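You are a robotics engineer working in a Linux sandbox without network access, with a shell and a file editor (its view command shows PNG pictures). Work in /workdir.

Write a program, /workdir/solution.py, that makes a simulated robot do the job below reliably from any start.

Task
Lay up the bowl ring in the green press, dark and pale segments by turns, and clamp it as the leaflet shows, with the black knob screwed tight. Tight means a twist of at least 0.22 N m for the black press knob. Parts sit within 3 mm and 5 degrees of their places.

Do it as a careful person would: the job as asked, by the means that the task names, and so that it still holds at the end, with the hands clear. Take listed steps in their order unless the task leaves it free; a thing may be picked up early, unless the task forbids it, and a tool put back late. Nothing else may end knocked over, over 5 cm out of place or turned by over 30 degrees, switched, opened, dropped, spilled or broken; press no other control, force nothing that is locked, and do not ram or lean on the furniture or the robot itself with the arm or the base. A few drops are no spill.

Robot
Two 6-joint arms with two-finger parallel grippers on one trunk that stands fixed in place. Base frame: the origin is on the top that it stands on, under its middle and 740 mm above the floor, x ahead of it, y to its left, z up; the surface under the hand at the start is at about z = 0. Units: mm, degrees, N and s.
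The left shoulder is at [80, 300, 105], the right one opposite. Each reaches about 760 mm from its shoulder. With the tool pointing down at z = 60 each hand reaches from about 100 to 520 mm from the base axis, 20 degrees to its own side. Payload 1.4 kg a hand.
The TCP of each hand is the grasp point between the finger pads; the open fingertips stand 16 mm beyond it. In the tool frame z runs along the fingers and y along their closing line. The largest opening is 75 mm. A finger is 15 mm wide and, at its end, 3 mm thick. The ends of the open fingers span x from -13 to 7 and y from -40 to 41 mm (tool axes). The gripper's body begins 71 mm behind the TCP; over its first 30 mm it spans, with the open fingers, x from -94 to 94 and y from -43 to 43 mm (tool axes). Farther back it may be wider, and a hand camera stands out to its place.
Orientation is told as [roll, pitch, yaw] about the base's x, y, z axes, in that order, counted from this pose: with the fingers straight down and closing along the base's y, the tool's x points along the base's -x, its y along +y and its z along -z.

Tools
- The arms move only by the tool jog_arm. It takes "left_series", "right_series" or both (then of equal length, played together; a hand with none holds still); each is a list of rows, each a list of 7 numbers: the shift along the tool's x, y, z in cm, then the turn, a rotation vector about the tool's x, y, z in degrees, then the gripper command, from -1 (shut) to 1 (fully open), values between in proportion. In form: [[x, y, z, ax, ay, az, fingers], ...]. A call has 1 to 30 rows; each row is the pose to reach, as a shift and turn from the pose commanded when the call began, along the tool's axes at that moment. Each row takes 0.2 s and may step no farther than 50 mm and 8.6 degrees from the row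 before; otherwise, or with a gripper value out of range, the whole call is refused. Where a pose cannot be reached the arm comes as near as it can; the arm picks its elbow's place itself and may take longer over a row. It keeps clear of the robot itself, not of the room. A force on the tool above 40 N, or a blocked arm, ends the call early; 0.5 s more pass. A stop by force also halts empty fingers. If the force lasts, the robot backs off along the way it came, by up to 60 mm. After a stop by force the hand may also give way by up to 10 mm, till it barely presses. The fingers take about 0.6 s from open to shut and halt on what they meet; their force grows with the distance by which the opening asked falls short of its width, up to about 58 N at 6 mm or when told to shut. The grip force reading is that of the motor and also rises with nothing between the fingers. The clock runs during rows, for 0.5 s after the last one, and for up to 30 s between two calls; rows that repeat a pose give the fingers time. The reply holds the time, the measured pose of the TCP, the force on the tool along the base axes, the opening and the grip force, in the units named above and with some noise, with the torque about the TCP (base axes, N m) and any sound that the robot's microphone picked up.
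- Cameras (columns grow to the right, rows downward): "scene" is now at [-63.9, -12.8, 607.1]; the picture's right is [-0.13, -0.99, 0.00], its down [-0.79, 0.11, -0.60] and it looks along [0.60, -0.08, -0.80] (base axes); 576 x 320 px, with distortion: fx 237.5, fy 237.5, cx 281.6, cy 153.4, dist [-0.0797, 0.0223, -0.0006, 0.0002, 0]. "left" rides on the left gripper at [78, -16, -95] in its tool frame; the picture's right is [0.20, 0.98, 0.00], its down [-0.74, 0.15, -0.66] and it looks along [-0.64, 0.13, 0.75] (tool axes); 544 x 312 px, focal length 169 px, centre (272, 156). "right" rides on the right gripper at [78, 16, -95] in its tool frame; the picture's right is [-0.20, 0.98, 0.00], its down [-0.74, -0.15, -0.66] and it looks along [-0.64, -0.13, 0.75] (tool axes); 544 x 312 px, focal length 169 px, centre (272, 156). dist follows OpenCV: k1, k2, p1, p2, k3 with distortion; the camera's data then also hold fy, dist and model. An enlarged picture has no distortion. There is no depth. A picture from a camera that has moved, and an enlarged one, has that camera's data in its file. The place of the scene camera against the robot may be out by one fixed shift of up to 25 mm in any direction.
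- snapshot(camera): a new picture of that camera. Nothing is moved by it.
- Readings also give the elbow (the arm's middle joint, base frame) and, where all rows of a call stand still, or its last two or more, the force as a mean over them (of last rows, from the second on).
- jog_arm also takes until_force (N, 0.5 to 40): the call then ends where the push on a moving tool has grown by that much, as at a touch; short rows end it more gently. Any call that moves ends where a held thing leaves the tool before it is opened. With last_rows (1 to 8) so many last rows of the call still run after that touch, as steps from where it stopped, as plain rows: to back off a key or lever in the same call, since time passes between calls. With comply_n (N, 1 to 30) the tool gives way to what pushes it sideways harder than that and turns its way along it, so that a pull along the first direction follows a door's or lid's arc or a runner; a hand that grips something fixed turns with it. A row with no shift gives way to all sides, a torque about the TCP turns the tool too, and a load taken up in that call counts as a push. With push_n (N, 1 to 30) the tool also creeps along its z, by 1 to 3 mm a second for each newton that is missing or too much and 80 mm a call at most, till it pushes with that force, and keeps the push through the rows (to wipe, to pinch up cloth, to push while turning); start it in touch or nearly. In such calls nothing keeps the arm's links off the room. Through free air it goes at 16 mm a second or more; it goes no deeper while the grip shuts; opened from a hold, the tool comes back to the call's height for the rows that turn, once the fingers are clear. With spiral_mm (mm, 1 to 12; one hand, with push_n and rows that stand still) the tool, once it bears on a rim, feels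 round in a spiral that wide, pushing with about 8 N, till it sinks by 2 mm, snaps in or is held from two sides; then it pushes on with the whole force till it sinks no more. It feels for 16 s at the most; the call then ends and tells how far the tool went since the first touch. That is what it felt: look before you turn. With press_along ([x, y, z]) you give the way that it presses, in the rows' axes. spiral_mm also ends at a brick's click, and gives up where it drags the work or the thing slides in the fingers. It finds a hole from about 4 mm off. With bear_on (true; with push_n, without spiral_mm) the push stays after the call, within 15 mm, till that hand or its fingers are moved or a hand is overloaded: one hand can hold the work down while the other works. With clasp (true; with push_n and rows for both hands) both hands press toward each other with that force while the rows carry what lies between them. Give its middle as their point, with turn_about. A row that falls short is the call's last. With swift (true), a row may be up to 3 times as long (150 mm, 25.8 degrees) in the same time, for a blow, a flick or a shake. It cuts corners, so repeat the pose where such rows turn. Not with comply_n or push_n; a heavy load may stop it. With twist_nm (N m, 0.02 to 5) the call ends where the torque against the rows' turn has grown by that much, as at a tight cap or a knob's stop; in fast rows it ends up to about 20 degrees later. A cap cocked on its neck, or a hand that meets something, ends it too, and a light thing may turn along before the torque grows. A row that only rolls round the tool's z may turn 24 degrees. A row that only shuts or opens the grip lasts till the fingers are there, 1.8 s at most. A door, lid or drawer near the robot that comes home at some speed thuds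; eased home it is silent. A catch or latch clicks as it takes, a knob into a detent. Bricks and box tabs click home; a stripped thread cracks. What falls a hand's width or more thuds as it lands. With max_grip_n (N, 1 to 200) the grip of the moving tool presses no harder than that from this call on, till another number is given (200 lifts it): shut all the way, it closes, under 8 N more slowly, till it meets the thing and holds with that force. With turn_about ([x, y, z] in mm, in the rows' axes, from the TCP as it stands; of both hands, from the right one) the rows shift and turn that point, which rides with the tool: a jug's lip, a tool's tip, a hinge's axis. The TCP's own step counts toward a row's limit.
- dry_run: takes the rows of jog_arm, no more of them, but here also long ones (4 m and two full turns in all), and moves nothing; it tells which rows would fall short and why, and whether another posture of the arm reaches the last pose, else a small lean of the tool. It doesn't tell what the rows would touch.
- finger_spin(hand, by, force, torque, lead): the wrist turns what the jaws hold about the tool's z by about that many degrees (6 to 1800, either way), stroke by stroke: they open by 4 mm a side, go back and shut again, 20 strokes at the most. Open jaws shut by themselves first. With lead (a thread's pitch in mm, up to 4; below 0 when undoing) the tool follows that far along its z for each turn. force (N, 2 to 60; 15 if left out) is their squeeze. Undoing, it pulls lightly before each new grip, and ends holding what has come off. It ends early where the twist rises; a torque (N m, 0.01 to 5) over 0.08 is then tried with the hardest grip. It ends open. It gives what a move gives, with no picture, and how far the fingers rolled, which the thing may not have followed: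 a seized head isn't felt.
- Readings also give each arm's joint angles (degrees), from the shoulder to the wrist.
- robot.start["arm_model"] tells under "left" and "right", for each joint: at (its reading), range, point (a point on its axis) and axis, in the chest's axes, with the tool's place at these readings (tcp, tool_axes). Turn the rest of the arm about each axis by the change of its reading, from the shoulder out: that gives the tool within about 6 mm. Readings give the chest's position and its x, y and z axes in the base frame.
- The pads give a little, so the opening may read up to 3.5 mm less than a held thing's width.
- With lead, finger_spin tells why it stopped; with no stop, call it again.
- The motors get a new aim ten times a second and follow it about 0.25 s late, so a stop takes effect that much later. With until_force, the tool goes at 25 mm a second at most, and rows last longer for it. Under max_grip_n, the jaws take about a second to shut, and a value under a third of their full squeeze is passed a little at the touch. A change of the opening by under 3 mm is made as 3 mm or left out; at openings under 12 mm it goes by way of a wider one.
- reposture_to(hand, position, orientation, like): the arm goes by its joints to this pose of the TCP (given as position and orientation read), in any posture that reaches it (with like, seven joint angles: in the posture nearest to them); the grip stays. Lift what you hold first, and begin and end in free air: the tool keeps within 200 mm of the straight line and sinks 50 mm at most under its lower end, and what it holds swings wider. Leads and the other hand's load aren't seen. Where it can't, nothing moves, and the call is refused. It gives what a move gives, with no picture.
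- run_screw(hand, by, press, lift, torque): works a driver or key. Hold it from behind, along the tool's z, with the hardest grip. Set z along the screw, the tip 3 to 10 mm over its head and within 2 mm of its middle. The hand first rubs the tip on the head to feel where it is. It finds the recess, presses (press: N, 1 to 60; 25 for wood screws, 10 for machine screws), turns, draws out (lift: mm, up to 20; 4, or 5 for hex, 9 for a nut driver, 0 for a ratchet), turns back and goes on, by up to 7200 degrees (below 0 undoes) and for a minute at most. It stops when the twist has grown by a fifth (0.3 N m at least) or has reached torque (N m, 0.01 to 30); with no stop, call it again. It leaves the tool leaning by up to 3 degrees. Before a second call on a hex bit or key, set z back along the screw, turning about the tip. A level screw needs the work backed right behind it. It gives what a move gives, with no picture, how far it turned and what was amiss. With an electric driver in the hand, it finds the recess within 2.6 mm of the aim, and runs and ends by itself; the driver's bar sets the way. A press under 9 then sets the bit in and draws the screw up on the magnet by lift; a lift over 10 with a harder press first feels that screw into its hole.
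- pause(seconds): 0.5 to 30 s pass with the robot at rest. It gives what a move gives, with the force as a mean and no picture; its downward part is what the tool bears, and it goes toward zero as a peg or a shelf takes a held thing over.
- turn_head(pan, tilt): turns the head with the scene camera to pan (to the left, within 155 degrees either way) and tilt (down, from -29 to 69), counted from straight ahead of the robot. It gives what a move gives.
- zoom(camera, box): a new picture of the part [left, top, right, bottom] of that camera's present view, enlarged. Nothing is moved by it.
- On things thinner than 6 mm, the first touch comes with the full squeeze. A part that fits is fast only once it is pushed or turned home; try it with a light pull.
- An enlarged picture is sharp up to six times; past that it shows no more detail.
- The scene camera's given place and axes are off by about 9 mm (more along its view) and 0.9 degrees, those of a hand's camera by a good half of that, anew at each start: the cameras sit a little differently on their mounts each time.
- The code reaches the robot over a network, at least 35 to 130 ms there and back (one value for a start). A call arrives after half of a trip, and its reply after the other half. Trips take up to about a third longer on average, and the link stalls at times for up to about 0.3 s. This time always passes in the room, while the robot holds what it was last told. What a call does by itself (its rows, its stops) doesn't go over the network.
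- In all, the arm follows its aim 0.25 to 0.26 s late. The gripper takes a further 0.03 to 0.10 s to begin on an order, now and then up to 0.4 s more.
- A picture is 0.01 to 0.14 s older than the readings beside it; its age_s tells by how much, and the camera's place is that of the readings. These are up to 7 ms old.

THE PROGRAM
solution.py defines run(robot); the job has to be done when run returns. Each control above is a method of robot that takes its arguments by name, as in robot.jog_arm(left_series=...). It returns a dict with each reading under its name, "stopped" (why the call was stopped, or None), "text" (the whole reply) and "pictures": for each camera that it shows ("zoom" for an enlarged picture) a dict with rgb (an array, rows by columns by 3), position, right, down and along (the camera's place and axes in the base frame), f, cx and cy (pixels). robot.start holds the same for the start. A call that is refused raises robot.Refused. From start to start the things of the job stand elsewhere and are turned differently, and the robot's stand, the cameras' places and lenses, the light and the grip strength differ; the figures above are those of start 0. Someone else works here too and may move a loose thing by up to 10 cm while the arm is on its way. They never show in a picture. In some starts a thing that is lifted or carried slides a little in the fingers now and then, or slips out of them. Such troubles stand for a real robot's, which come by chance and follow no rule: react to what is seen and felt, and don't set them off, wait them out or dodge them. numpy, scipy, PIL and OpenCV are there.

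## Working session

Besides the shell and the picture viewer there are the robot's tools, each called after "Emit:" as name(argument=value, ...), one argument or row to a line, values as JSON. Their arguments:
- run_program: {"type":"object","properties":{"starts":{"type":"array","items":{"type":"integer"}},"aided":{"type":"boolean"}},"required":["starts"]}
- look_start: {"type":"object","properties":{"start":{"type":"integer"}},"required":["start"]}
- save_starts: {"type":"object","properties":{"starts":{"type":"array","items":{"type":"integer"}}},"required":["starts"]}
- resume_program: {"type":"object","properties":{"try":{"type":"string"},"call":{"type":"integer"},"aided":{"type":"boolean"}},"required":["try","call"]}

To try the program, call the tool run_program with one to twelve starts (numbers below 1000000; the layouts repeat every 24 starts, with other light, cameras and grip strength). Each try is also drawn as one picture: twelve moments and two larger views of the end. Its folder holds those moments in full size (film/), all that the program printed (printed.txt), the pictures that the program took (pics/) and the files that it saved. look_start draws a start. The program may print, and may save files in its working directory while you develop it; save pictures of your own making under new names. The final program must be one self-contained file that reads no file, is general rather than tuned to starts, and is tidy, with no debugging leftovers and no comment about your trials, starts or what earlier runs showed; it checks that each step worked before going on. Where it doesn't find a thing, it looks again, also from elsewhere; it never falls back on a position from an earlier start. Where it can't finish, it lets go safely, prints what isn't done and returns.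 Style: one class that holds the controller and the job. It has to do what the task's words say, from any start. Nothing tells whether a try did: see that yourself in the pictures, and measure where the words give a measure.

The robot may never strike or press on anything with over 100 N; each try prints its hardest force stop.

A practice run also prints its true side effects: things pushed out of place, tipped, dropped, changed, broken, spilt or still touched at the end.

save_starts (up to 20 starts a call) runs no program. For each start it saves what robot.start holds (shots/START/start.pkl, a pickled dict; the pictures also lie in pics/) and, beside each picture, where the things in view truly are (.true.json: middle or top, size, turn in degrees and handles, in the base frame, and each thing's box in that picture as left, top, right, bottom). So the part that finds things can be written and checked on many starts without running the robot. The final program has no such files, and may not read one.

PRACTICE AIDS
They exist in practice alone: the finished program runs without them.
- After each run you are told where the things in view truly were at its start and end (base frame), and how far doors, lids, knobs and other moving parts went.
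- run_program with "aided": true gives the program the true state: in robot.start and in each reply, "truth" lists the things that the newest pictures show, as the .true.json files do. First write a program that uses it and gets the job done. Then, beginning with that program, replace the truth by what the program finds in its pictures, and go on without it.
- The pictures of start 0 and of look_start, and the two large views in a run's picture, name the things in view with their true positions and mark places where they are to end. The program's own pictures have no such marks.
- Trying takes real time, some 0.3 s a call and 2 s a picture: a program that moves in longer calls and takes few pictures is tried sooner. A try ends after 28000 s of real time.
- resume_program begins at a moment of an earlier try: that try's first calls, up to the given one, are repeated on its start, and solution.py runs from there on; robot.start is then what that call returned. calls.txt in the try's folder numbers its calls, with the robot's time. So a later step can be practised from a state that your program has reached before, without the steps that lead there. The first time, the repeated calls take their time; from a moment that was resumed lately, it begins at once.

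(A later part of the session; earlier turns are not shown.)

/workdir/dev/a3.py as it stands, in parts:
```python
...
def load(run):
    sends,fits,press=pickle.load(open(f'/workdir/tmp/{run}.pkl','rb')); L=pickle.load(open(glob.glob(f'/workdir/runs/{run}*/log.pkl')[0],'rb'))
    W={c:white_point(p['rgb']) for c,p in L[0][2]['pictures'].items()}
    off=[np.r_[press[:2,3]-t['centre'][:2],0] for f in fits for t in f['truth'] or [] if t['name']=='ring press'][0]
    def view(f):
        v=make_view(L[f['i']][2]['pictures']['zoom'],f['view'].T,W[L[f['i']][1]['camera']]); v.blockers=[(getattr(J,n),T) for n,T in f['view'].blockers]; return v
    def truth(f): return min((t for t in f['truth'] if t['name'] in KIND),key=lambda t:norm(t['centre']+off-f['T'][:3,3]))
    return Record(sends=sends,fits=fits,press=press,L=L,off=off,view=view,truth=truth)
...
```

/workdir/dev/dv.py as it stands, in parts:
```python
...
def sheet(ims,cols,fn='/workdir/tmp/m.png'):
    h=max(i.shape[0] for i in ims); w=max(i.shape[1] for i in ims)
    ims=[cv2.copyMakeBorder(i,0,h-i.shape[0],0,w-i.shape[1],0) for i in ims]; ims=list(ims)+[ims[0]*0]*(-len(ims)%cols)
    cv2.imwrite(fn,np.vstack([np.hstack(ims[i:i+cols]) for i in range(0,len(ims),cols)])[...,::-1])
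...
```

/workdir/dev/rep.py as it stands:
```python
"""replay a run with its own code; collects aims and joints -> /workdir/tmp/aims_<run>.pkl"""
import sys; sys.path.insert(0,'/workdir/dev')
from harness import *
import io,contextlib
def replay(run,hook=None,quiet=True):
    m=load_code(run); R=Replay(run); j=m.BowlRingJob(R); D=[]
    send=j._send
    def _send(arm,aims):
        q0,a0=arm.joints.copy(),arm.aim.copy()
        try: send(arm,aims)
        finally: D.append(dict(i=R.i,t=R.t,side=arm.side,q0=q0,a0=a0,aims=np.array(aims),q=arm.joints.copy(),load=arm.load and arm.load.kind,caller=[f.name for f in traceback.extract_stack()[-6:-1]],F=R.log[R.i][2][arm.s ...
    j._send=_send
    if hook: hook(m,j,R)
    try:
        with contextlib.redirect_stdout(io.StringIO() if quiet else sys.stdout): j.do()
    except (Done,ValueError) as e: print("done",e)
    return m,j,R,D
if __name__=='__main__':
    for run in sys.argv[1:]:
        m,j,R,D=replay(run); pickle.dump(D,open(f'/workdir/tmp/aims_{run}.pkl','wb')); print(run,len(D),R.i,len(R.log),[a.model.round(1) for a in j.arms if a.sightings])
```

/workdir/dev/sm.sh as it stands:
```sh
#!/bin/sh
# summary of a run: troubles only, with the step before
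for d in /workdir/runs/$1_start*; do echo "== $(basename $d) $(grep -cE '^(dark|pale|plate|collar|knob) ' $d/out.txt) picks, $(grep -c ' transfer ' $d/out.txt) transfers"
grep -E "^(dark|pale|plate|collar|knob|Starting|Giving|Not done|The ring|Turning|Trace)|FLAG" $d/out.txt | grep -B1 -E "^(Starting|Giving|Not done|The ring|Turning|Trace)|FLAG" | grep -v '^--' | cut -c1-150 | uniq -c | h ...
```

Emit:
run_program(
  starts=[2,3,10,14,15,16,19,20],
  aided=true,
)

```text
start 2: the program ran to its end; ended at 864 s after 601 calls; force stops 0; side effects: none; picture: runs/025_start2/film.png
truly, at the start (base frame, mm): walnut segment middle [302.0, 459.0, 25.0], turned 179.0 degrees; maple segment middle [268.0, 412.0, 19.0], turned -159.0 degrees; walnut segment middle [251.0, 306.0, 11.0], turned -70.0 degrees; maple segment middle [389.0, 493.0, 20.0], turned 44.0 degrees; walnut segment middle [396.0, 355.0, 25.0], turned -96.0 degrees; maple segment middle [392.0, 266.0, 25.0], turned 147.0 degrees; walnut segment middle [528.0, 474.0, 25.0], turned -135.0 degrees; maple segment middle [268.0, 75.0, 21.0], turned 162.0 degrees; walnut segment middle [261.0, -90.0, 11.0], turned 97.0 degrees; maple segment middle [295.0, -169.0, 25.0], turned -82.0 degrees; clear press plate middle [510.0, -70.0, 33.0], turned -90.0 degrees; brass collar middle [633.0, 55.0, 13.0], turned 91.0 degrees; black press knob middle [376.0, -198.0, 25.0], turned -125.0 degrees; wheel tray middle [230.0, 920.0, 163.0], turned 89.0 degrees; truck chassis middle [460.0, 900.0, 149.0], turned 92.0 degrees; truck chassis middle [460.0, 900.0, 167.0], turned 91.0 degrees
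truly, at the end (base frame, mm): walnut segment middle [367.0, 93.0, 39.0], turned 125.0 degrees; maple segment middle [472.0, 92.0, 39.0], turned -126.0 degrees; walnut segment middle [439.0, 191.0, 39.0], turned 162.0 degrees; maple segment middle [400.0, 191.0, 39.0], turned 18.0 degrees; walnut segment middle [484.0, 130.0, 39.0], turned -90.0 degrees; maple segment middle [356.0, 131.0, 39.0], turned 90.0 degrees; walnut segment middle [438.0, 69.0, 39.0], turned -163.0 degrees; maple segment middle [399.0, 70.0, 39.0], turned 161.0 degrees; walnut segment middle [368.0, 168.0, 39.0], turned 54.0 degrees; maple segment middle [471.0, 168.0, 39.0], turned -54.0 degrees; clear press plate middle [420.0, 130.0, 62.0], turned -75.0 degrees; brass collar middle [420.0, 130.0, 79.0], turned 97.0 degrees; black press knob middle [420.0, 130.0, 95.0], turned -80.0 degrees; wheel tray middle [230.0, 920.0, 163.0], turned 89.0 degrees

start 3: the program ran to its end; ended at 762 s after 521 calls; force stops 0; side effects: none; picture: runs/025_start3/film.png
truly, at the start (base frame, mm): walnut segment middle [291.0, 88.0, 25.0], turned 8.0 degrees; maple segment middle [330.0, 5.0, 25.0], turned 90.0 degrees; walnut segment middle [262.0, -38.0, 19.0], turned 15.0 degrees; maple segment middle [409.0, 97.0, 25.0], turned -30.0 degrees; walnut segment middle [396.0, 5.0, 25.0], turned -96.0 degrees; maple segment middle [396.0, -70.0, 25.0], turned -90.0 degrees; walnut segment middle [523.0, 109.0, 25.0], turned -28.0 degrees; maple segment middle [284.0, -384.0, 25.0], turned 56.0 degrees; walnut segment middle [255.0, -483.0, 11.0], turned 180.0 degrees; maple segment middle [329.0, -544.0, 25.0], turned 13.0 degrees; clear press plate middle [510.0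, -420.0, 33.0], turned -90.0 degrees; brass collar middle [581.0, -149.0, 19.0], turned 111.0 degrees; black press knob middle [445.0, -558.0, 25.0], turned 170.0 degrees; truck chassis middle [460.0, 550.0, 149.0], turned 92.0 degrees; truck chassis middle [460.0, 550.0, 167.0], turned 91.0 degrees; truck chassis middle [460.0, 550.0, 185.0], turned 92.0 degrees
truly, at the end (base frame, mm): walnut segment middle [438.0, -159.0, 39.0], turned -18.0 degrees; maple segment middle [399.0, -159.0, 39.0], turned 18.0 degrees; walnut segment middle [484.0, -219.0, 39.0], turned -89.0 degrees; maple segment middle [472.0, -257.0, 39.0], turned -125.0 degrees; walnut segment middle [441.0, -280.0, 39.0], turned -161.0 degrees; maple segment middle [400.0, -281.0, 39.0], turned 162.0 degrees; walnut segment middle [367.0, -182.0, 39.0], turned 54.0 degrees; maple segment middle [355.0, -220.0, 39.0], turned 90.0 degrees; walnut segment middle [368.0, -257.0, 39.0], turned 126.0 degrees; maple segment middle [471.0, -182.0, 39.0], turned -54.0 degrees; clear press plate middle [420.0, -219.0, 62.0], turned -74.0 degrees; brass collar middle [420.0, -219.0, 79.0], turned 106.0 degrees; black press knob middle [420.0, -220.0, 95.0], turned 153.0 degrees; truck chassis middle [460.0, 550.0, 185.0], turned 92.0 degrees; truck chassis middle [460.0, 550.0, 167.0], turned 91.0 degrees; truck chassis middle [460.0, 550.0, 149.0], turned 92.0 degrees

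start 10: the program ran to its end; ended at 787 s after 528 calls; force stops 0; side effects: none; picture: runs/025_start10/film.png
truly, at the start (base frame, mm): walnut segment middle [305.0, 456.0, 25.0], turned 32.0 degrees; maple segment middle [282.0, 367.0, 25.0], turned -61.0 degrees; walnut segment middle [245.0, 299.0, 11.0], turned 75.0 degrees; maple segment middle [396.0, 430.0, 25.0], turned 82.0 degrees; walnut segment middle [396.0, 355.0, 25.0], turned -96.0 degrees; maple segment middle [377.0, 283.0, 25.0], turned 99.0 degrees; walnut segment middle [480.0, 455.0, 25.0], turned -138.0 degrees; maple segment middle [287.0, -30.0, 25.0], turned 68.0 degrees; walnut segment middle [339.0, -94.0, 25.0], turned 110.0 degrees; maple segment middle [319.0, -200.0, 25.0], turned -85.0 degrees; clear press plate middle [510.0, -70.0, 33.0], turned -90.0 degrees; brass collar middle [627.0, 123.0, 13.0], turned 26.0 degrees; black press knob middle [447.0, -241.0, 20.0], turned -175.0 degrees; ring press middle [420.0, 130.0, 57.0], turned -90.0 degrees; bowl ring board middle [450.0, 130.0, 11.0], turned -90.0 degrees; bowl ring leaflet middle [768.0, 129.0, 133.0], turned -94.0 degrees
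truly, at the end (base frame, mm): walnut segment middle [439.0, 191.0, 39.0], turned -18.0 degrees; maple segment middle [472.0, 92.0, 39.0], turned -126.0 degrees; walnut segment middle [484.0, 130.0, 39.0], turned -90.0 degrees; maple segment middle [400.0, 191.0, 39.0], turned 18.0 degrees; walnut segment middle [440.0, 69.0, 39.0], turned -162.0 degrees; maple segment middle [356.0, 130.0, 39.0], turned 90.0 degrees; walnut segment middle [369.0, 93.0, 39.0], turned 126.0 degrees; maple segment middle [401.0, 70.0, 39.0], turned 162.0 degrees; walnut segment middle [368.0, 168.0, 39.0], turned 54.0 degrees; maple segment middle [472.0, 167.0, 39.0], turned -54.0 degrees; clear press plate middle [420.0, 130.0, 62.0], turned -75.0 degrees; brass collar middle [420.0, 131.0, 79.0], turned 43.0 degrees; black press knob middle [420.0, 130.0, 95.0], turned 172.0 degrees

start 14: the program ran to its end; ended at 807 s after 594 calls; force stops 0; side effects: none; picture: runs/025_start14/film.png
truly, at the start (base frame, mm): walnut segment middle [309.0, 442.0, 25.0], turned 34.0 degrees; maple segment middle [330.0, 355.0, 25.0], turned 90.0 degrees; walnut segment middle [261.0, 303.0, 18.0], turned -38.0 degrees; maple segment middle [433.0, 465.0, 25.0], turned -15.0 degrees; walnut segment middle [405.0, 397.0, 25.0], turned -100.0 degrees; maple segment middle [396.0, 280.0, 25.0], turned -90.0 degrees; walnut segment middle [521.0, 431.0, 25.0], turned -1.0 degrees; maple segment middle [283.0, 59.0, 25.0], turned 173.0 degrees; walnut segment middle [325.0, -95.0, 25.0], turned 82.0 degrees; maple segment middle [255.0, -110.0, 11.0], turned -99.0 degrees; clear press plate middle [510.0, -70.0, 33.0], turned -90.0 degrees; brass collar middle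 [561.0, 330.0, 19.0], turned -59.0 degrees; black press knob middle [407.0, -205.0, 25.0], turned 46.0 degrees; ring press middle [420.0, 130.0, 57.0], turned -90.0 degrees; bowl ring board middle [450.0, 130.0, 11.0], turned -90.0 degrees; orange t-shirt middle [800.0, -298.0, 43.0], its own corners (two of the hem, then the upper outer ends) [[694.0, -276.0, 8.0], [915.0, -247.0, 17.0], [860.0, -302.0, 7.0], [767.0, -302.0, 7.0]], the middle of its top edge [896.0, -326.0, 8.0], 17% lying open
truly, at the end (base frame, mm): walnut segment middle [440.0, 191.0, 39.0], turned -18.0 degrees; maple segment middle [356.0, 130.0, 39.0], turned 90.0 degrees; walnut segment middle [439.0, 69.0, 39.0], turned -162.0 degrees; maple segment middle [400.0, 191.0, 39.0], turned 18.0 degrees; walnut segment middle [484.0, 130.0, 39.0], turned -90.0 degrees; maple segment middle [472.0, 168.0, 39.0], turned -54.0 degrees; walnut segment middle [368.0, 168.0, 39.0], turned 54.0 degrees; maple segment middle [399.0, 69.0, 39.0], turned 161.0 degrees; walnut segment middle [368.0, 93.0, 39.0], turned 126.0 degrees; maple segment middle [472.0, 93.0, 39.0], turned -126.0 degrees; clear press plate middle [420.0, 131.0, 62.0], turned -74.0 degrees; brass collar middle [420.0, 131.0, 79.0], turned -77.0 degrees; black press knob middle [420.0, 130.0, 95.0], turned 101.0 degrees; large toy wheel middle [183.0, 827.0, 151.0], turned 89.0 degrees; wheel tray middle [230.0, 920.0, 163.0], turned 89.0 degrees

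start 15: the program ran to its end; ended at 820 s after 565 calls; force stops 0; side effects: none; picture: runs/025_start15/film.png
truly, at the start (base frame, mm): walnut segment middle [335.0, 513.0, 11.0], turned -12.0 degrees; maple segment middle [254.0, 389.0, 11.0], turned -81.0 degrees; walnut segment middle [258.0, 276.0, 11.0], turned 26.0 degrees; maple segment middle [396.0, 430.0, 25.0], turned 82.0 degrees; walnut segment middle [396.0, 355.0, 25.0], turned -96.0 degrees; maple segment middle [396.0, 280.0, 25.0], turned -90.0 degrees; walnut segment middle [471.0, 407.0, 25.0], turned -21.0 degrees; maple segment middle [254.0, -45.0, 11.0], turned 117.0 degrees; walnut segment middle [325.0, -95.0, 25.0], turned 82.0 degrees; maple segment middle [304.0, -232.0, 21.0], turned -100.0 degrees; clear press plate middle [510.0, -70.0, 33.0], turned -90.0 degrees; brass collar middle [613.0, 98.0, 19.0], turned 13.0 degrees; black press knob middle [433.0, -199.0, 25.0], turned 49.0 degrees; ring press middle [420.0, 130.0, 57.0], turned -90.0 degrees; bowl ring board middle [450.0, 130.0, 11.0], turned -90.0 degrees; orange t-shirt middle [800.0, -298.0, 43.0], its own corners (two of the hem, then the upper outer ends) [[694.0, -276.0, 8.0], [915.0, -247.0, 17.0], [860.0, -302.0, 7.0], [767.0, -302.0, 7.0]], the middle of its top edge [896.0, -326.0, 8.0], 17% lying open
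truly, at the end (base frame, mm): walnut segment middle [484.0, 129.0, 39.0], turned 90.0 degrees; maple segment middle [400.0, 191.0, 39.0], turned -162.0 degrees; walnut segment middle [368.0, 168.0, 39.0], turned 54.0 degrees; maple segment middle [356.0, 130.0, 39.0], turned 89.0 degrees; walnut segment middle [440.0, 69.0, 39.0], turned -162.0 degrees; maple segment middle [472.0, 92.0, 39.0], turned -126.0 degrees; walnut segment middle [441.0, 190.0, 39.0], turned -19.0 degrees; maple segment middle [400.0, 69.0, 39.0], turned 162.0 degrees; walnut segment middle [368.0, 93.0, 39.0], turned 125.0 degrees; maple segment middle [473.0, 167.0, 39.0], turned -55.0 degrees; clear press plate middle [421.0, 130.0, 62.0], turned -76.0 degrees; brass collar middle [420.0, 130.0, 79.0], turned 2.0 degrees; black press knob middle [420.0, 130.0, 95.0], turned 53.0 degrees; wheel tray middle [230.0, 920.0, 163.0], turned 89.0 degrees

start 16: the program ran to its end; ended at 928 s after 625 calls; force stops 0; side effects: none; picture: runs/025_start16/film.png
truly, at the start (base frame, mm): walnut segment middle [266.0, 459.0, 19.0], turned -149.0 degrees; maple segment middle [268.0, 404.0, 20.0], turned 49.0 degrees; walnut segment middle [238.0, 320.0, 11.0], turned -103.0 degrees; maple segment middle [396.0, 430.0, 25.0], turned 82.0 degrees; walnut segment middle [396.0, 355.0, 25.0], turned -96.0 degrees; maple segment middle [386.0, 288.0, 25.0], turned 155.0 degrees; walnut segment middle [493.0, 421.0, 25.0], turned -166.0 degrees; maple segment middle [325.0, -20.0, 25.0], turned -82.0 degrees; walnut segment middle [268.0, -72.0, 21.0], turned 146.0 degrees; maple segment middle [289.0, -230.0, 20.0], turned 52.0 degrees; clear press plate middle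 [510.0, -70.0, 33.0], turned -90.0 degrees; brass collar middle [608.0, 344.0, 19.0], turned 36.0 degrees; black press knob middle [376.0, -135.0, 25.0], turned 149.0 degrees; wheel tray middle [230.0, 920.0, 163.0], turned 89.0 degrees; truck chassis middle [460.0, 900.0, 149.0], turned 92.0 degrees; truck chassis middle [460.0, 900.0, 167.0], turned 91.0 degrees
truly, at the end (base frame, mm): walnut segment middle [441.0, 191.0, 39.0], turned -18.0 degrees; maple segment middle [473.0, 93.0, 39.0], turned -126.0 degrees; walnut segment middle [369.0, 168.0, 39.0], turned -127.0 degrees; maple segment middle [401.0, 191.0, 39.0], turned 17.0 degrees; walnut segment middle [441.0, 69.0, 39.0], turned -162.0 degrees; maple segment middle [356.0, 131.0, 39.0], turned 90.0 degrees; walnut segment middle [368.0, 93.0, 39.0], turned 126.0 degrees; maple segment middle [473.0, 167.0, 39.0], turned -54.0 degrees; walnut segment middle [485.0, 130.0, 39.0], turned -90.0 degrees; maple segment middle [400.0, 69.0, 39.0], turned 162.0 degrees; clear press plate middle [420.0, 129.0, 62.0], turned -76.0 degrees; brass collar middle [420.0, 130.0, 79.0], turned 5.0 degrees; black press knob middle [420.0, 130.0, 95.0], turned 118.0 degrees; wheel tray middle [230.0, 920.0, 163.0], turned 89.0 degrees

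start 19: the program ran to its end; ended at 688 s after 472 calls; force stops 0; side effects: none; picture: runs/025_start19/film.png
truly, at the start (base frame, mm): walnut segment middle [298.0, 41.0, 25.0], turned 110.0 degrees; maple segment middle [294.0, -24.0, 25.0], turned 31.0 degrees; walnut segment middle [286.0, -87.0, 25.0], turned -19.0 degrees; maple segment middle [386.0, 82.0, 25.0], turned 163.0 degrees; walnut segment middle [419.0, 8.0, 25.0], turned -117.0 degrees; maple segment middle [396.0, -70.0, 25.0], turned -90.0 degrees; walnut segment middle [524.0, 52.0, 25.0], turned 68.0 degrees; maple segment middle [341.0, -419.0, 25.0], turned 84.0 degrees; walnut segment middle [248.0, -458.0, 11.0], turned 99.0 degrees; maple segment middle [325.0, -520.0, 25.0], turned -96.0 degrees; clear press plate middle [510.0, -420.0, 33.0], turned -90.0 degrees; brass collar middle [593.0, -212.0, 19.0], turned -156.0 degrees; black press knob middle [418.0, -566.0, 25.0], turned -56.0 degrees; truck chassis middle [460.0, 550.0, 149.0], turned 92.0 degrees; truck chassis middle [460.0, 550.0, 167.0], turned 91.0 degrees; truck chassis middle [460.0, 550.0, 185.0], turned 92.0 degrees
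truly, at the end (base frame, mm): walnut segment middle [368.0, -182.0, 39.0], turned 54.0 degrees; maple segment middle [400.0, -159.0, 39.0], turned 18.0 degrees; walnut segment middle [440.0, -159.0, 39.0], turned -18.0 degrees; maple segment middle [400.0, -281.0, 39.0], turned 162.0 degrees; walnut segment middle [440.0, -281.0, 39.0], turned -162.0 degrees; maple segment middle [472.0, -258.0, 39.0], turned -126.0 degrees; walnut segment middle [484.0, -220.0, 39.0], turned -90.0 degrees; maple segment middle [356.0, -219.0, 39.0], turned 90.0 degrees; walnut segment middle [367.0, -257.0, 39.0], turned -54.0 degrees; maple segment middle [471.0, -183.0, 39.0], turned -54.0 degrees; clear press plate middle [420.0, -220.0, 62.0], turned -57.0 degrees; brass collar middle [420.0, -219.0, 79.0], turned -155.0 degrees; black press knob middle [420.0, -220.0, 95.0], turned -68.0 degrees; truck chassis middle [460.0, 550.0, 185.0], turned 92.0 degrees; truck chassis middle [460.0, 550.0, 167.0], turned 91.0 degrees; truck chassis middle [460.0, 550.0, 149.0], turned 92.0 degrees

start 20: the program ran to its end; ended at 667 s after 480 calls; force stops 0; side effects: none; picture: runs/025_start20/film.png
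truly, at the start (base frame, mm): walnut segment middle [280.0, 80.0, 25.0], turned -90.0 degrees; maple segment middle [196.0, 49.0, 11.0], turned -133.0 degrees; walnut segment middle [234.0, -81.0, 25.0], turned -8.0 degrees; maple segment middle [337.0, 111.0, 25.0], turned 150.0 degrees; walnut segment middle [336.0, 47.0, 25.0], turned -38.0 degrees; maple segment middle [326.0, -97.0, 25.0], turned 8.0 degrees; walnut segment middle [475.0, 82.0, 25.0], turned 67.0 degrees; maple segment middle [217.0, -385.0, 20.0], turned 164.0 degrees; walnut segment middle [275.0, -445.0, 25.0], turned 82.0 degrees; maple segment middle [291.0, -511.0, 25.0], turned -134.0 degrees; clear press plate middle [460.0, -420.0, 33.0], turned -90.0 degrees; brass collar middle [561.0, -109.0, 19.0], turned 3.0 degrees; black press knob middle [390.0, -566.0, 25.0], turned -27.0 degrees; truck chassis middle [410.0, 550.0, 149.0], turned 92.0 degrees; truck chassis middle [410.0, 550.0, 167.0], turned 91.0 degrees; truck chassis middle [410.0, 550.0, 185.0], turned 92.0 degrees
truly, at the end (base frame, mm): walnut segment middle [390.0, -281.0, 39.0], turned -162.0 degrees; maple segment middle [349.0, -281.0, 39.0], turned -18.0 degrees; walnut segment middle [389.0, -159.0, 39.0], turned -18.0 degrees; maple segment middle [305.0, -220.0, 39.0], turned 89.0 degrees; walnut segment middle [434.0, -219.0, 39.0], turned -89.0 degrees; maple segment middle [350.0, -159.0, 39.0], turned 18.0 degrees; walnut segment middle [318.0, -182.0, 39.0], turned 54.0 degrees; maple segment middle [421.0, -257.0, 39.0], turned -126.0 degrees; walnut segment middle [317.0, -258.0, 39.0], turned 126.0 degrees; maple segment middle [421.0, -182.0, 39.0], turned -54.0 degrees; clear press plate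 middle [369.0, -220.0, 62.0], turned -62.0 degrees; brass collar middle [369.0, -221.0, 79.0], turned -11.0 degrees; black press knob middle [370.0, -220.0, 95.0], turned -28.0 degrees; truck chassis middle [410.0, 550.0, 185.0], turned 92.0 degrees; truck chassis middle [410.0, 550.0, 167.0], turned 91.0 degrees; truck chassis middle [410.0, 550.0, 149.0], turned 92.0 degrees
```

```bash
cd /workdir && dev/sm.sh 025; for d in runs/025_start*; do echo $d; grep stroke $d/out.txt | tail -2; done; ls runs/025_start2
```

```text
== 025_start10 17 picks, 4 transfers
      1 plate left [514. -65.  36.] direct 3.6 35 376.1
      3 Starting this step afresh: the brass collar is not where it was.
      1 knob left [325.  -8.  28.] direct 0.2 1 565.1
      1 The ring is laid up and clamped.
== 025_start14 16 picks, 2 transfers
      1 dark left [444. 367.  25.] direct 0.4 7 159.5
      1 Starting this step afresh: the segment does not go down into the trough.
      1 pale left [421. 470.  26.] direct 0.3 1 343.2
      1 Starting this step afresh: the pale segment is not where it was.
      1 knob left [303. -31.  27.] direct 1.2 7 553.0
      1 The ring is laid up and clamped.
== 025_start15 17 picks, 4 transfers
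      1 pale left [387. 403.  24.] direct 0.2 2 419.2
      2 Starting this step afresh: the clear plate is not where it was.
      1 knob left [318. -24.  29.] direct 0.4 4 589.4
      1 The ring is laid up and clamped.
== 025_start16 17 picks, 3 transfers
      1 dark left [460. 375.  25.] direct 0.4 0 240.2
      1   FLAGGED
      1 pale right [ 282. -220.   20.] transfer 11.6 30 476.0
      1 Starting this step afresh: the pale segment is not where it was.
      1 knob left [ 369. -125.   30.] direct 3.1 11 645.8
      1 The ring is laid up and clamped.
== 025_start19 14 picks, 1 transfers
      1 knob right [ 425. -566.   28.] direct 0.1 0 446.7
      1 The ring is laid up and clamped.
== 025_start2 17 picks, 4 transfers
      1 knob left [303. -26.  27.] direct 1.9 7 531.0
      1 The ring is laid up and clamped.
== 025_start20 15 picks, 2 transfers
      1 knob right [ 358. -563.   28.] direct 0.1 0 442.1
      1 The ring is laid up and clamped.
== 025_start3 15 picks, 1 transfers
      1 dark right [ 233. -484.   13.] direct 0.4 1 203.5
      1   FLAGGED
      1 knob right [ 421. -561.   27.] direct 0.3 0 535.0
      1 The ring is laid up and clamped.
runs/025_start10
    stroke 1979 0.05 [-31.9  22.9  82.7  72.6  87.3 113.4] 38.7 756.4
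    stroke 2199 0.7 [-32.4  25.4  79.4  72.8  87.4  93.9] 38.7 776.9
runs/025_start14
    stroke 2134 0.15 [-28.8  26.3  79.2  76.9  92.8 113.9] 38.7 784.4
    stroke 2189 0.6 [-19.1  36.1  64.1  82.6  92.3 -60.3] 38.7 798.1
runs/025_start15
    stroke 2158 0.23 [-29.7  24.1  81.5  74.1  90.5 113. ] 38.5 797.3
    stroke 2198 0.7 [-19.8  31.8  70.2  78.7  90.2 -75.5] 38.6 810.4
runs/025_start16
    stroke 2032 0.07 [-31.   23.   83.3  70.7  89.9 107.2] 38.2 900.6
    stroke 2193 0.63 [-31.4  25.7  79.6  71.7  90.3  89. ] 38.0 917.1
runs/025_start19
    stroke 2116 0.06 [  6.8  16.6  92.1  69.2  88.7 108.6] 38.5 665.9
    stroke 2200 0.65 [10.6 28.2 75.8 74.5 89.4 17.7] 38.5 680.0
runs/025_start2
    stroke 2133 0.17 [-21.7  41.   56.4  87.2  88.4 -43.2] 38.4 848.1
    stroke 2174 0.62 [-20.5  38.4  60.5  85.7  88.5 -60.7] 38.8 855.4
runs/025_start20
    stroke 2112 0.06 [  9.1   5.9 104.7  68.2  90.  114.8] 38.6 643.1
    stroke 2210 0.84 [ 16.9  18.2  89.6  70.9  90.4 -18.5] 38.4 659.4
runs/025_start3
    stroke 2105 0.1 [  7.2  18.5  89.3  73.5  90.5 113.6] 38.8 739.0
    stroke 2203 0.74 [ 14.2  31.6  70.6  78.5  89.6 -19.8] 38.8 753.9
calls.txt
film
film.png
job_used.py
log.pkl
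out.txt
pics
printed.txt
solution.py
state_collar_319.pkl
state_collar_336.pkl
state_dark_0.pkl
state_dark_100.pkl
state_dark_118.pkl
state_dark_134.pkl
state_dark_48.pkl
state_dark_67.pkl
state_knob_360.pkl
state_knob_386.pkl
state_onknob_412.pkl
state_pale_150.pkl
state_pale_156.pkl
state_pale_174.pkl
state_pale_198.pkl
state_pale_218.pkl
state_pale_239.pkl
state_pale_256.pkl
state_plate_277.pkl
state_plate_283.pkl
```

View /workdir/runs/025_start2/film.png

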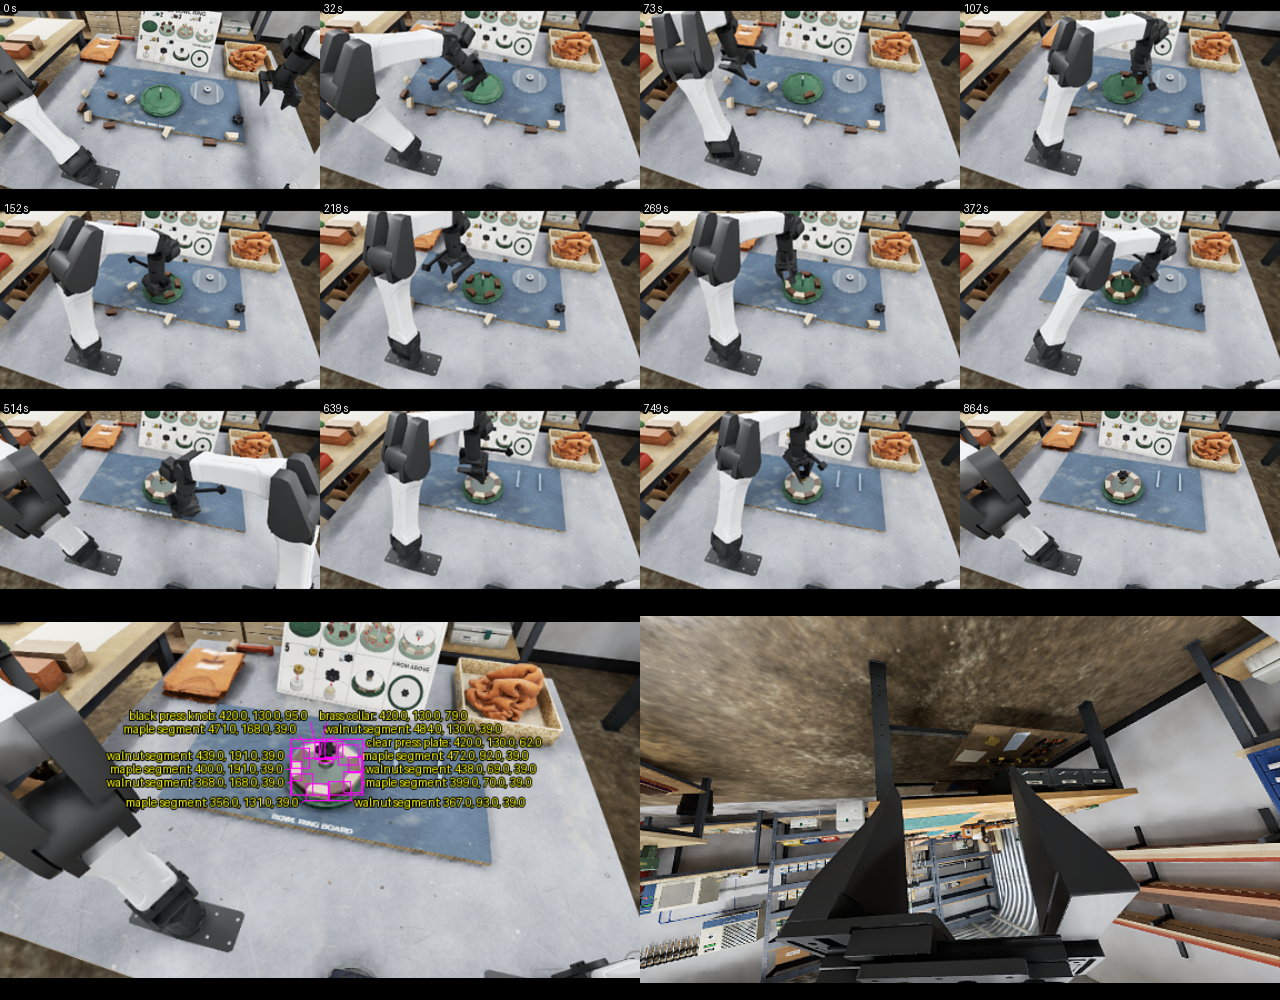

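```bash
cd /workdir && grep -n -B3 -A6 "collar is not where" runs/025_start10/out.txt | cut -c1-170 | head -60; echo; grep -n -B2 -A4 "plate is not where" runs/025_start15/out.txt | cut -c1-170; ls runs/025_start10/*.pkl runs/025_start15/*.pkl | grep -E "collar|plate"; cat dev/t16.py dev/dv.py dev/t23.py
```

```text
108-    aimed [0. 0.] [-0.3  0.3  3.8] [0.5 0.  4.1]
109-    leaned [ 0.5 -0.1 -6. ]
110-    lowered [-0.6 -0.3 -0.4  0.   0.3 -0.3]
111:Starting this step afresh: the brass collar is not where it was.
112:Starting this step afresh: the brass collar is not where it was.
113:Starting this step afresh: the brass collar is not where it was.
114-collar left [631. 129.  13.] transfer 22.4 22 457.1
115-  take collar 10 [ 0.6 -0.4  1.   0.2 -0.2 -0.2]
116-  load collar 0.87 42 [-1.2 -0.4 -0.7 -0.1 -0.3  0.1]
117-  down [-1.3 -1.6  0.4 -0.5 -0.2  0. ] 42
118-collar left [475. 276.  20.] direct 0.5 7 483.7
119-  take collar 26 [-0.3 -0.8  0.6  0.2 -0.1 -0.2]

105-  review pale 0.98 236 [ 0.3 -1.   0.1] [ 0.  -0.4 -0.5]
106-  review pale 0.97 260 [-0.1  0.5  0.3] [-0.1  0.6 -0.2]
107:Starting this step afresh: the clear plate is not where it was.
108:Starting this step afresh: the clear plate is not where it was.
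109-plate left [513. -75.  37.] direct 4.5 39 476.6
110-  take plate 34.0 [-0.2 -0.4 -0.4  0.9 -0.9  0.6]
111-  load plate 0.6 296 [ 1.9 -0.5  0.3 -0.5  0.4  0.8]
112-  press True [-1.6 -1.3  0.   0.   0.2  0.1]
runs/025_start10/state_collar_330.pkl
runs/025_start10/state_collar_334.pkl
runs/025_start10/state_collar_338.pkl
runs/025_start10/state_collar_342.pkl
runs/025_start10/state_collar_358.pkl
runs/025_start10/state_plate_280.pkl
runs/025_start10/state_plate_286.pkl
runs/025_start15/state_collar_388.pkl
runs/025_start15/state_plate_343.pkl
runs/025_start15/state_plate_349.pkl
runs/025_start15/state_plate_353.pkl
runs/025_start15/state_plate_357.pkl
# keep all hand views used by _search with their outcome
from rep import *
from dv import crop,sheet,cv2
import copy
for run in sys.argv[1:]:
    V=[]
    def hook(m,j,R):
        s0=j._search
        def search(view,middle,size,kinds,close):
            old=list(j.loose); free=view.free.copy(); bl=list(view.blockers); s0(view,middle,size,kinds,close)
            if close:
                new=[(p.kind,p.T,p.merit) for p in j.loose if not any(p is o for o in old)]
                V.append(dict(i=R.i,t=R.t,T=view.T,cam=R.log[R.i][1]['camera'],pic=R.log[R.i][2]['pictures']['zoom'],white=j.white,free=free,fingers=[b[1] for b in bl],middle=middle,size=size,kinds=list(kinds),new=new,old=[(p.kind,p.T,p.merit,p.seen) for p in old],placed=[(p.kind,p.T) for p in j.placed],press=j.press,board=j.board,truth=R.truth))
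        j._search=search
    m,j,R,D=replay(run,hook); pickle.dump(V,open(f'/workdir/tmp/views_{run}.pkl','wb'))
"""dev drawing + dataset helpers"""
import sys,pickle,time; sys.path.insert(0,'/workdir/dev')
import numpy as np, cv2
import job as J
from job import *
np.set_printoptions(precision=2,suppress=True,linewidth=200)
def rgb_of(v): return v.rgb.astype(np.uint8)
def draw(v,solid,T,img=None,sc=1,col=(255,0,255)):
    if img is None: img=cv2.resize(rgb_of(v),None,fx=sc,fy=sc,interpolation=cv2.INTER_CUBIC)
    idx,_=visible_edges(v,solid,T)
    for x in (project(v,moved(T,solid.points[idx]))+.5)*sc-.5: cv2.circle(img,(int(round(x[0]*16)),int(round(x[1]*16))),10,col,-1,cv2.LINE_AA,4)
    return img
def crop(v,solid,T,size=200,text=''):
    c=project(v,T[None,:3,3])[0]; r=solid.radius*1.35*v.f/norm(T[:3,3]-v.T[:3,3]); k=size/2/r
    img=cv2.warpAffine(rgb_of(v),np.array([[k,0,size/2-k*c[0]],[0,k,size/2-k*c[1]]]),(size,size),flags=cv2.INTER_CUBIC)
    idx,_=visible_edges(v,solid,T)
    for x in (project(v,moved(T,solid.points[idx]))-c)*k+size/2: cv2.circle(img,(int(round(x[0]*16)),int(round(x[1]*16))),9,(255,0,255),-1,cv2.LINE_AA,4)
    cv2.putText(img,text,(2,11),0,.38,(0,0,0),3); cv2.putText(img,text,(2,11),0,.38,(255,255,0),1); return img
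def sheet(ims,cols,fn='/workdir/tmp/m.png'):
    h=max(i.shape[0] for i in ims); w=max(i.shape[1] for i in ims)
    ims=[cv2.copyMakeBorder(i,0,h-i.shape[0],0,w-i.shape[1],0) for i in ims]; ims=list(ims)+[ims[0]*0]*(-len(ims)%cols)
    cv2.imwrite(fn,np.vstack([np.hstack(ims[i:i+cols]) for i in range(0,len(ims),cols)])[...,::-1])
KIND={'walnut segment':'dark','maple segment':'pale','clear press plate':'plate','brass collar':'collar','black press knob':'knob'}
def data007(starts=(2,8,10,22,9,12,13,16)):
    for s in starts:
        L=pickle.load(open(f'/workdir/runs/007_start{s}/log.pkl','rb')); W={c:white_point(p['rgb']) for c,p in L[0][2]['pictures'].items()}; op={}
        for nm,k,r,t in L:
            for h in('left','right'):
                if h+'_opening' in r: op[h]=r[h+'_opening']
            if nm=='zoom':
                p=r['pictures']['zoom']; v=make_view(p,camera_pose(p),W[k['camera']]); v.cam=k['camera']; v.s=s; v.tag=t; v.truth=r.get('truth'); v.free=np.ones(v.size[::-1],np.uint8)
                if v.cam!='scene':
                    import kin
                    Xc=inv(kin.Tread(L[0][2],v.cam))@camera_pose(L[0][2]['pictures'][v.cam]); v.tool=v.T@inv(Xc)
                    v.blockers=[(FINGER,v.tool@f) for f in finger_poses(op[v.cam])]
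                    v.free=1-cv2.dilate(silhouette(v,v.blockers),np.ones((31,31),np.uint8))
                yield v
def saved_view(d):
    v=make_view(d['pic'],d['T'],d['white'][d['cam']]); v.free=d['free'].copy(); v.blockers=[(FINGER,T) for T in d['fingers']]; return v
# truth of the part nearest to the tool, call by call
from dv import *
import glob
run,side,t0,t1=sys.argv[1],sys.argv[2],float(sys.argv[3]),float(sys.argv[4])
L=pickle.load(open(f'/workdir/runs/{run}/log.pkl','rb'))
for i,(n,k,r) in enumerate(L):
    if t0<=r.get('t',-1)<=t1 and side+'_position' in r:
        p=np.array(r[side+'_position']); th=[t for t in r['truth'] if t['name'] in KIND]
        t=min(th,key=lambda t:norm(np.array(t['centre'])-p)) if th else {}
        print(i,n[:4],len(k.get(side+'_series',[])),r['t'],p,r[side+'_orientation'],r[side+'_opening'],np.array(r[side+'_ft_force']).round(),'|',t.get('name','')[:6],t.get('centre'),t.get('yaw'),t.get('tilt'),(r['stopped'] or '')[:60])
```

```bash
cd /workdir && cat dev/rep.py && cat > dev/t40.py <<'E'
# sheet of the zoom pictures between two calls
from dv import *
run,a,b=sys.argv[1],int(sys.argv[2]),int(sys.argv[3])
L=pickle.load(open(f'/workdir/runs/{run}/log.pkl','rb')); ims=[]
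for i,(n,k,r) in enumerate(L):
    if a<=i<=b and n=='zoom':
        im=r['pictures']['zoom']['rgb'].copy(); im=cv2.resize(im,(544,312)); cv2.putText(im,f"{i} {k['camera']} t={r.get('t')}",(3,14),0,.5,(255,255,0),1); ims.append(im)
sheet(ims,int(sys.argv[4]) if len(sys.argv)>4 else 3)
E
cd dev && OMP_NUM_THREADS=1 python t40.py 025_start10 330 350 && cp ../tmp/m.png ../tmp/m1.png && python t40.py 025_start15 349 362
```

```text
"""replay a run with its own code; collects aims and joints -> /workdir/tmp/aims_<run>.pkl"""
import sys; sys.path.insert(0,'/workdir/dev')
from harness import *
import io,contextlib
def replay(run,hook=None,quiet=True):
    m=load_code(run); R=Replay(run); j=m.BowlRingJob(R); D=[]
    send=j._send
    def _send(arm,aims):
        q0,a0=arm.joints.copy(),arm.aim.copy()
        try: send(arm,aims)
        finally: D.append(dict(i=R.i,t=R.t,side=arm.side,q0=q0,a0=a0,aims=np.array(aims),q=arm.joints.copy(),load=arm.load and arm.load.kind,caller=[f.name for f in traceback.extract_stack()[-6:-1]],F=R.log[R.i][2][arm.side+'_ft_force']))
    j._send=_send
    if hook: hook(m,j,R)
    try:
        with contextlib.redirect_stdout(io.StringIO() if quiet else sys.stdout): j.do()
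    except (Done,ValueError) as e: print("done",e)
    return m,j,R,D
if __name__=='__main__':
    for run in sys.argv[1:]:
        m,j,R,D=replay(run); pickle.dump(D,open(f'/workdir/tmp/aims_{run}.pkl','wb')); print(run,len(D),R.i,len(R.log),[a.model.round(1) for a in j.arms if a.sightings])
```

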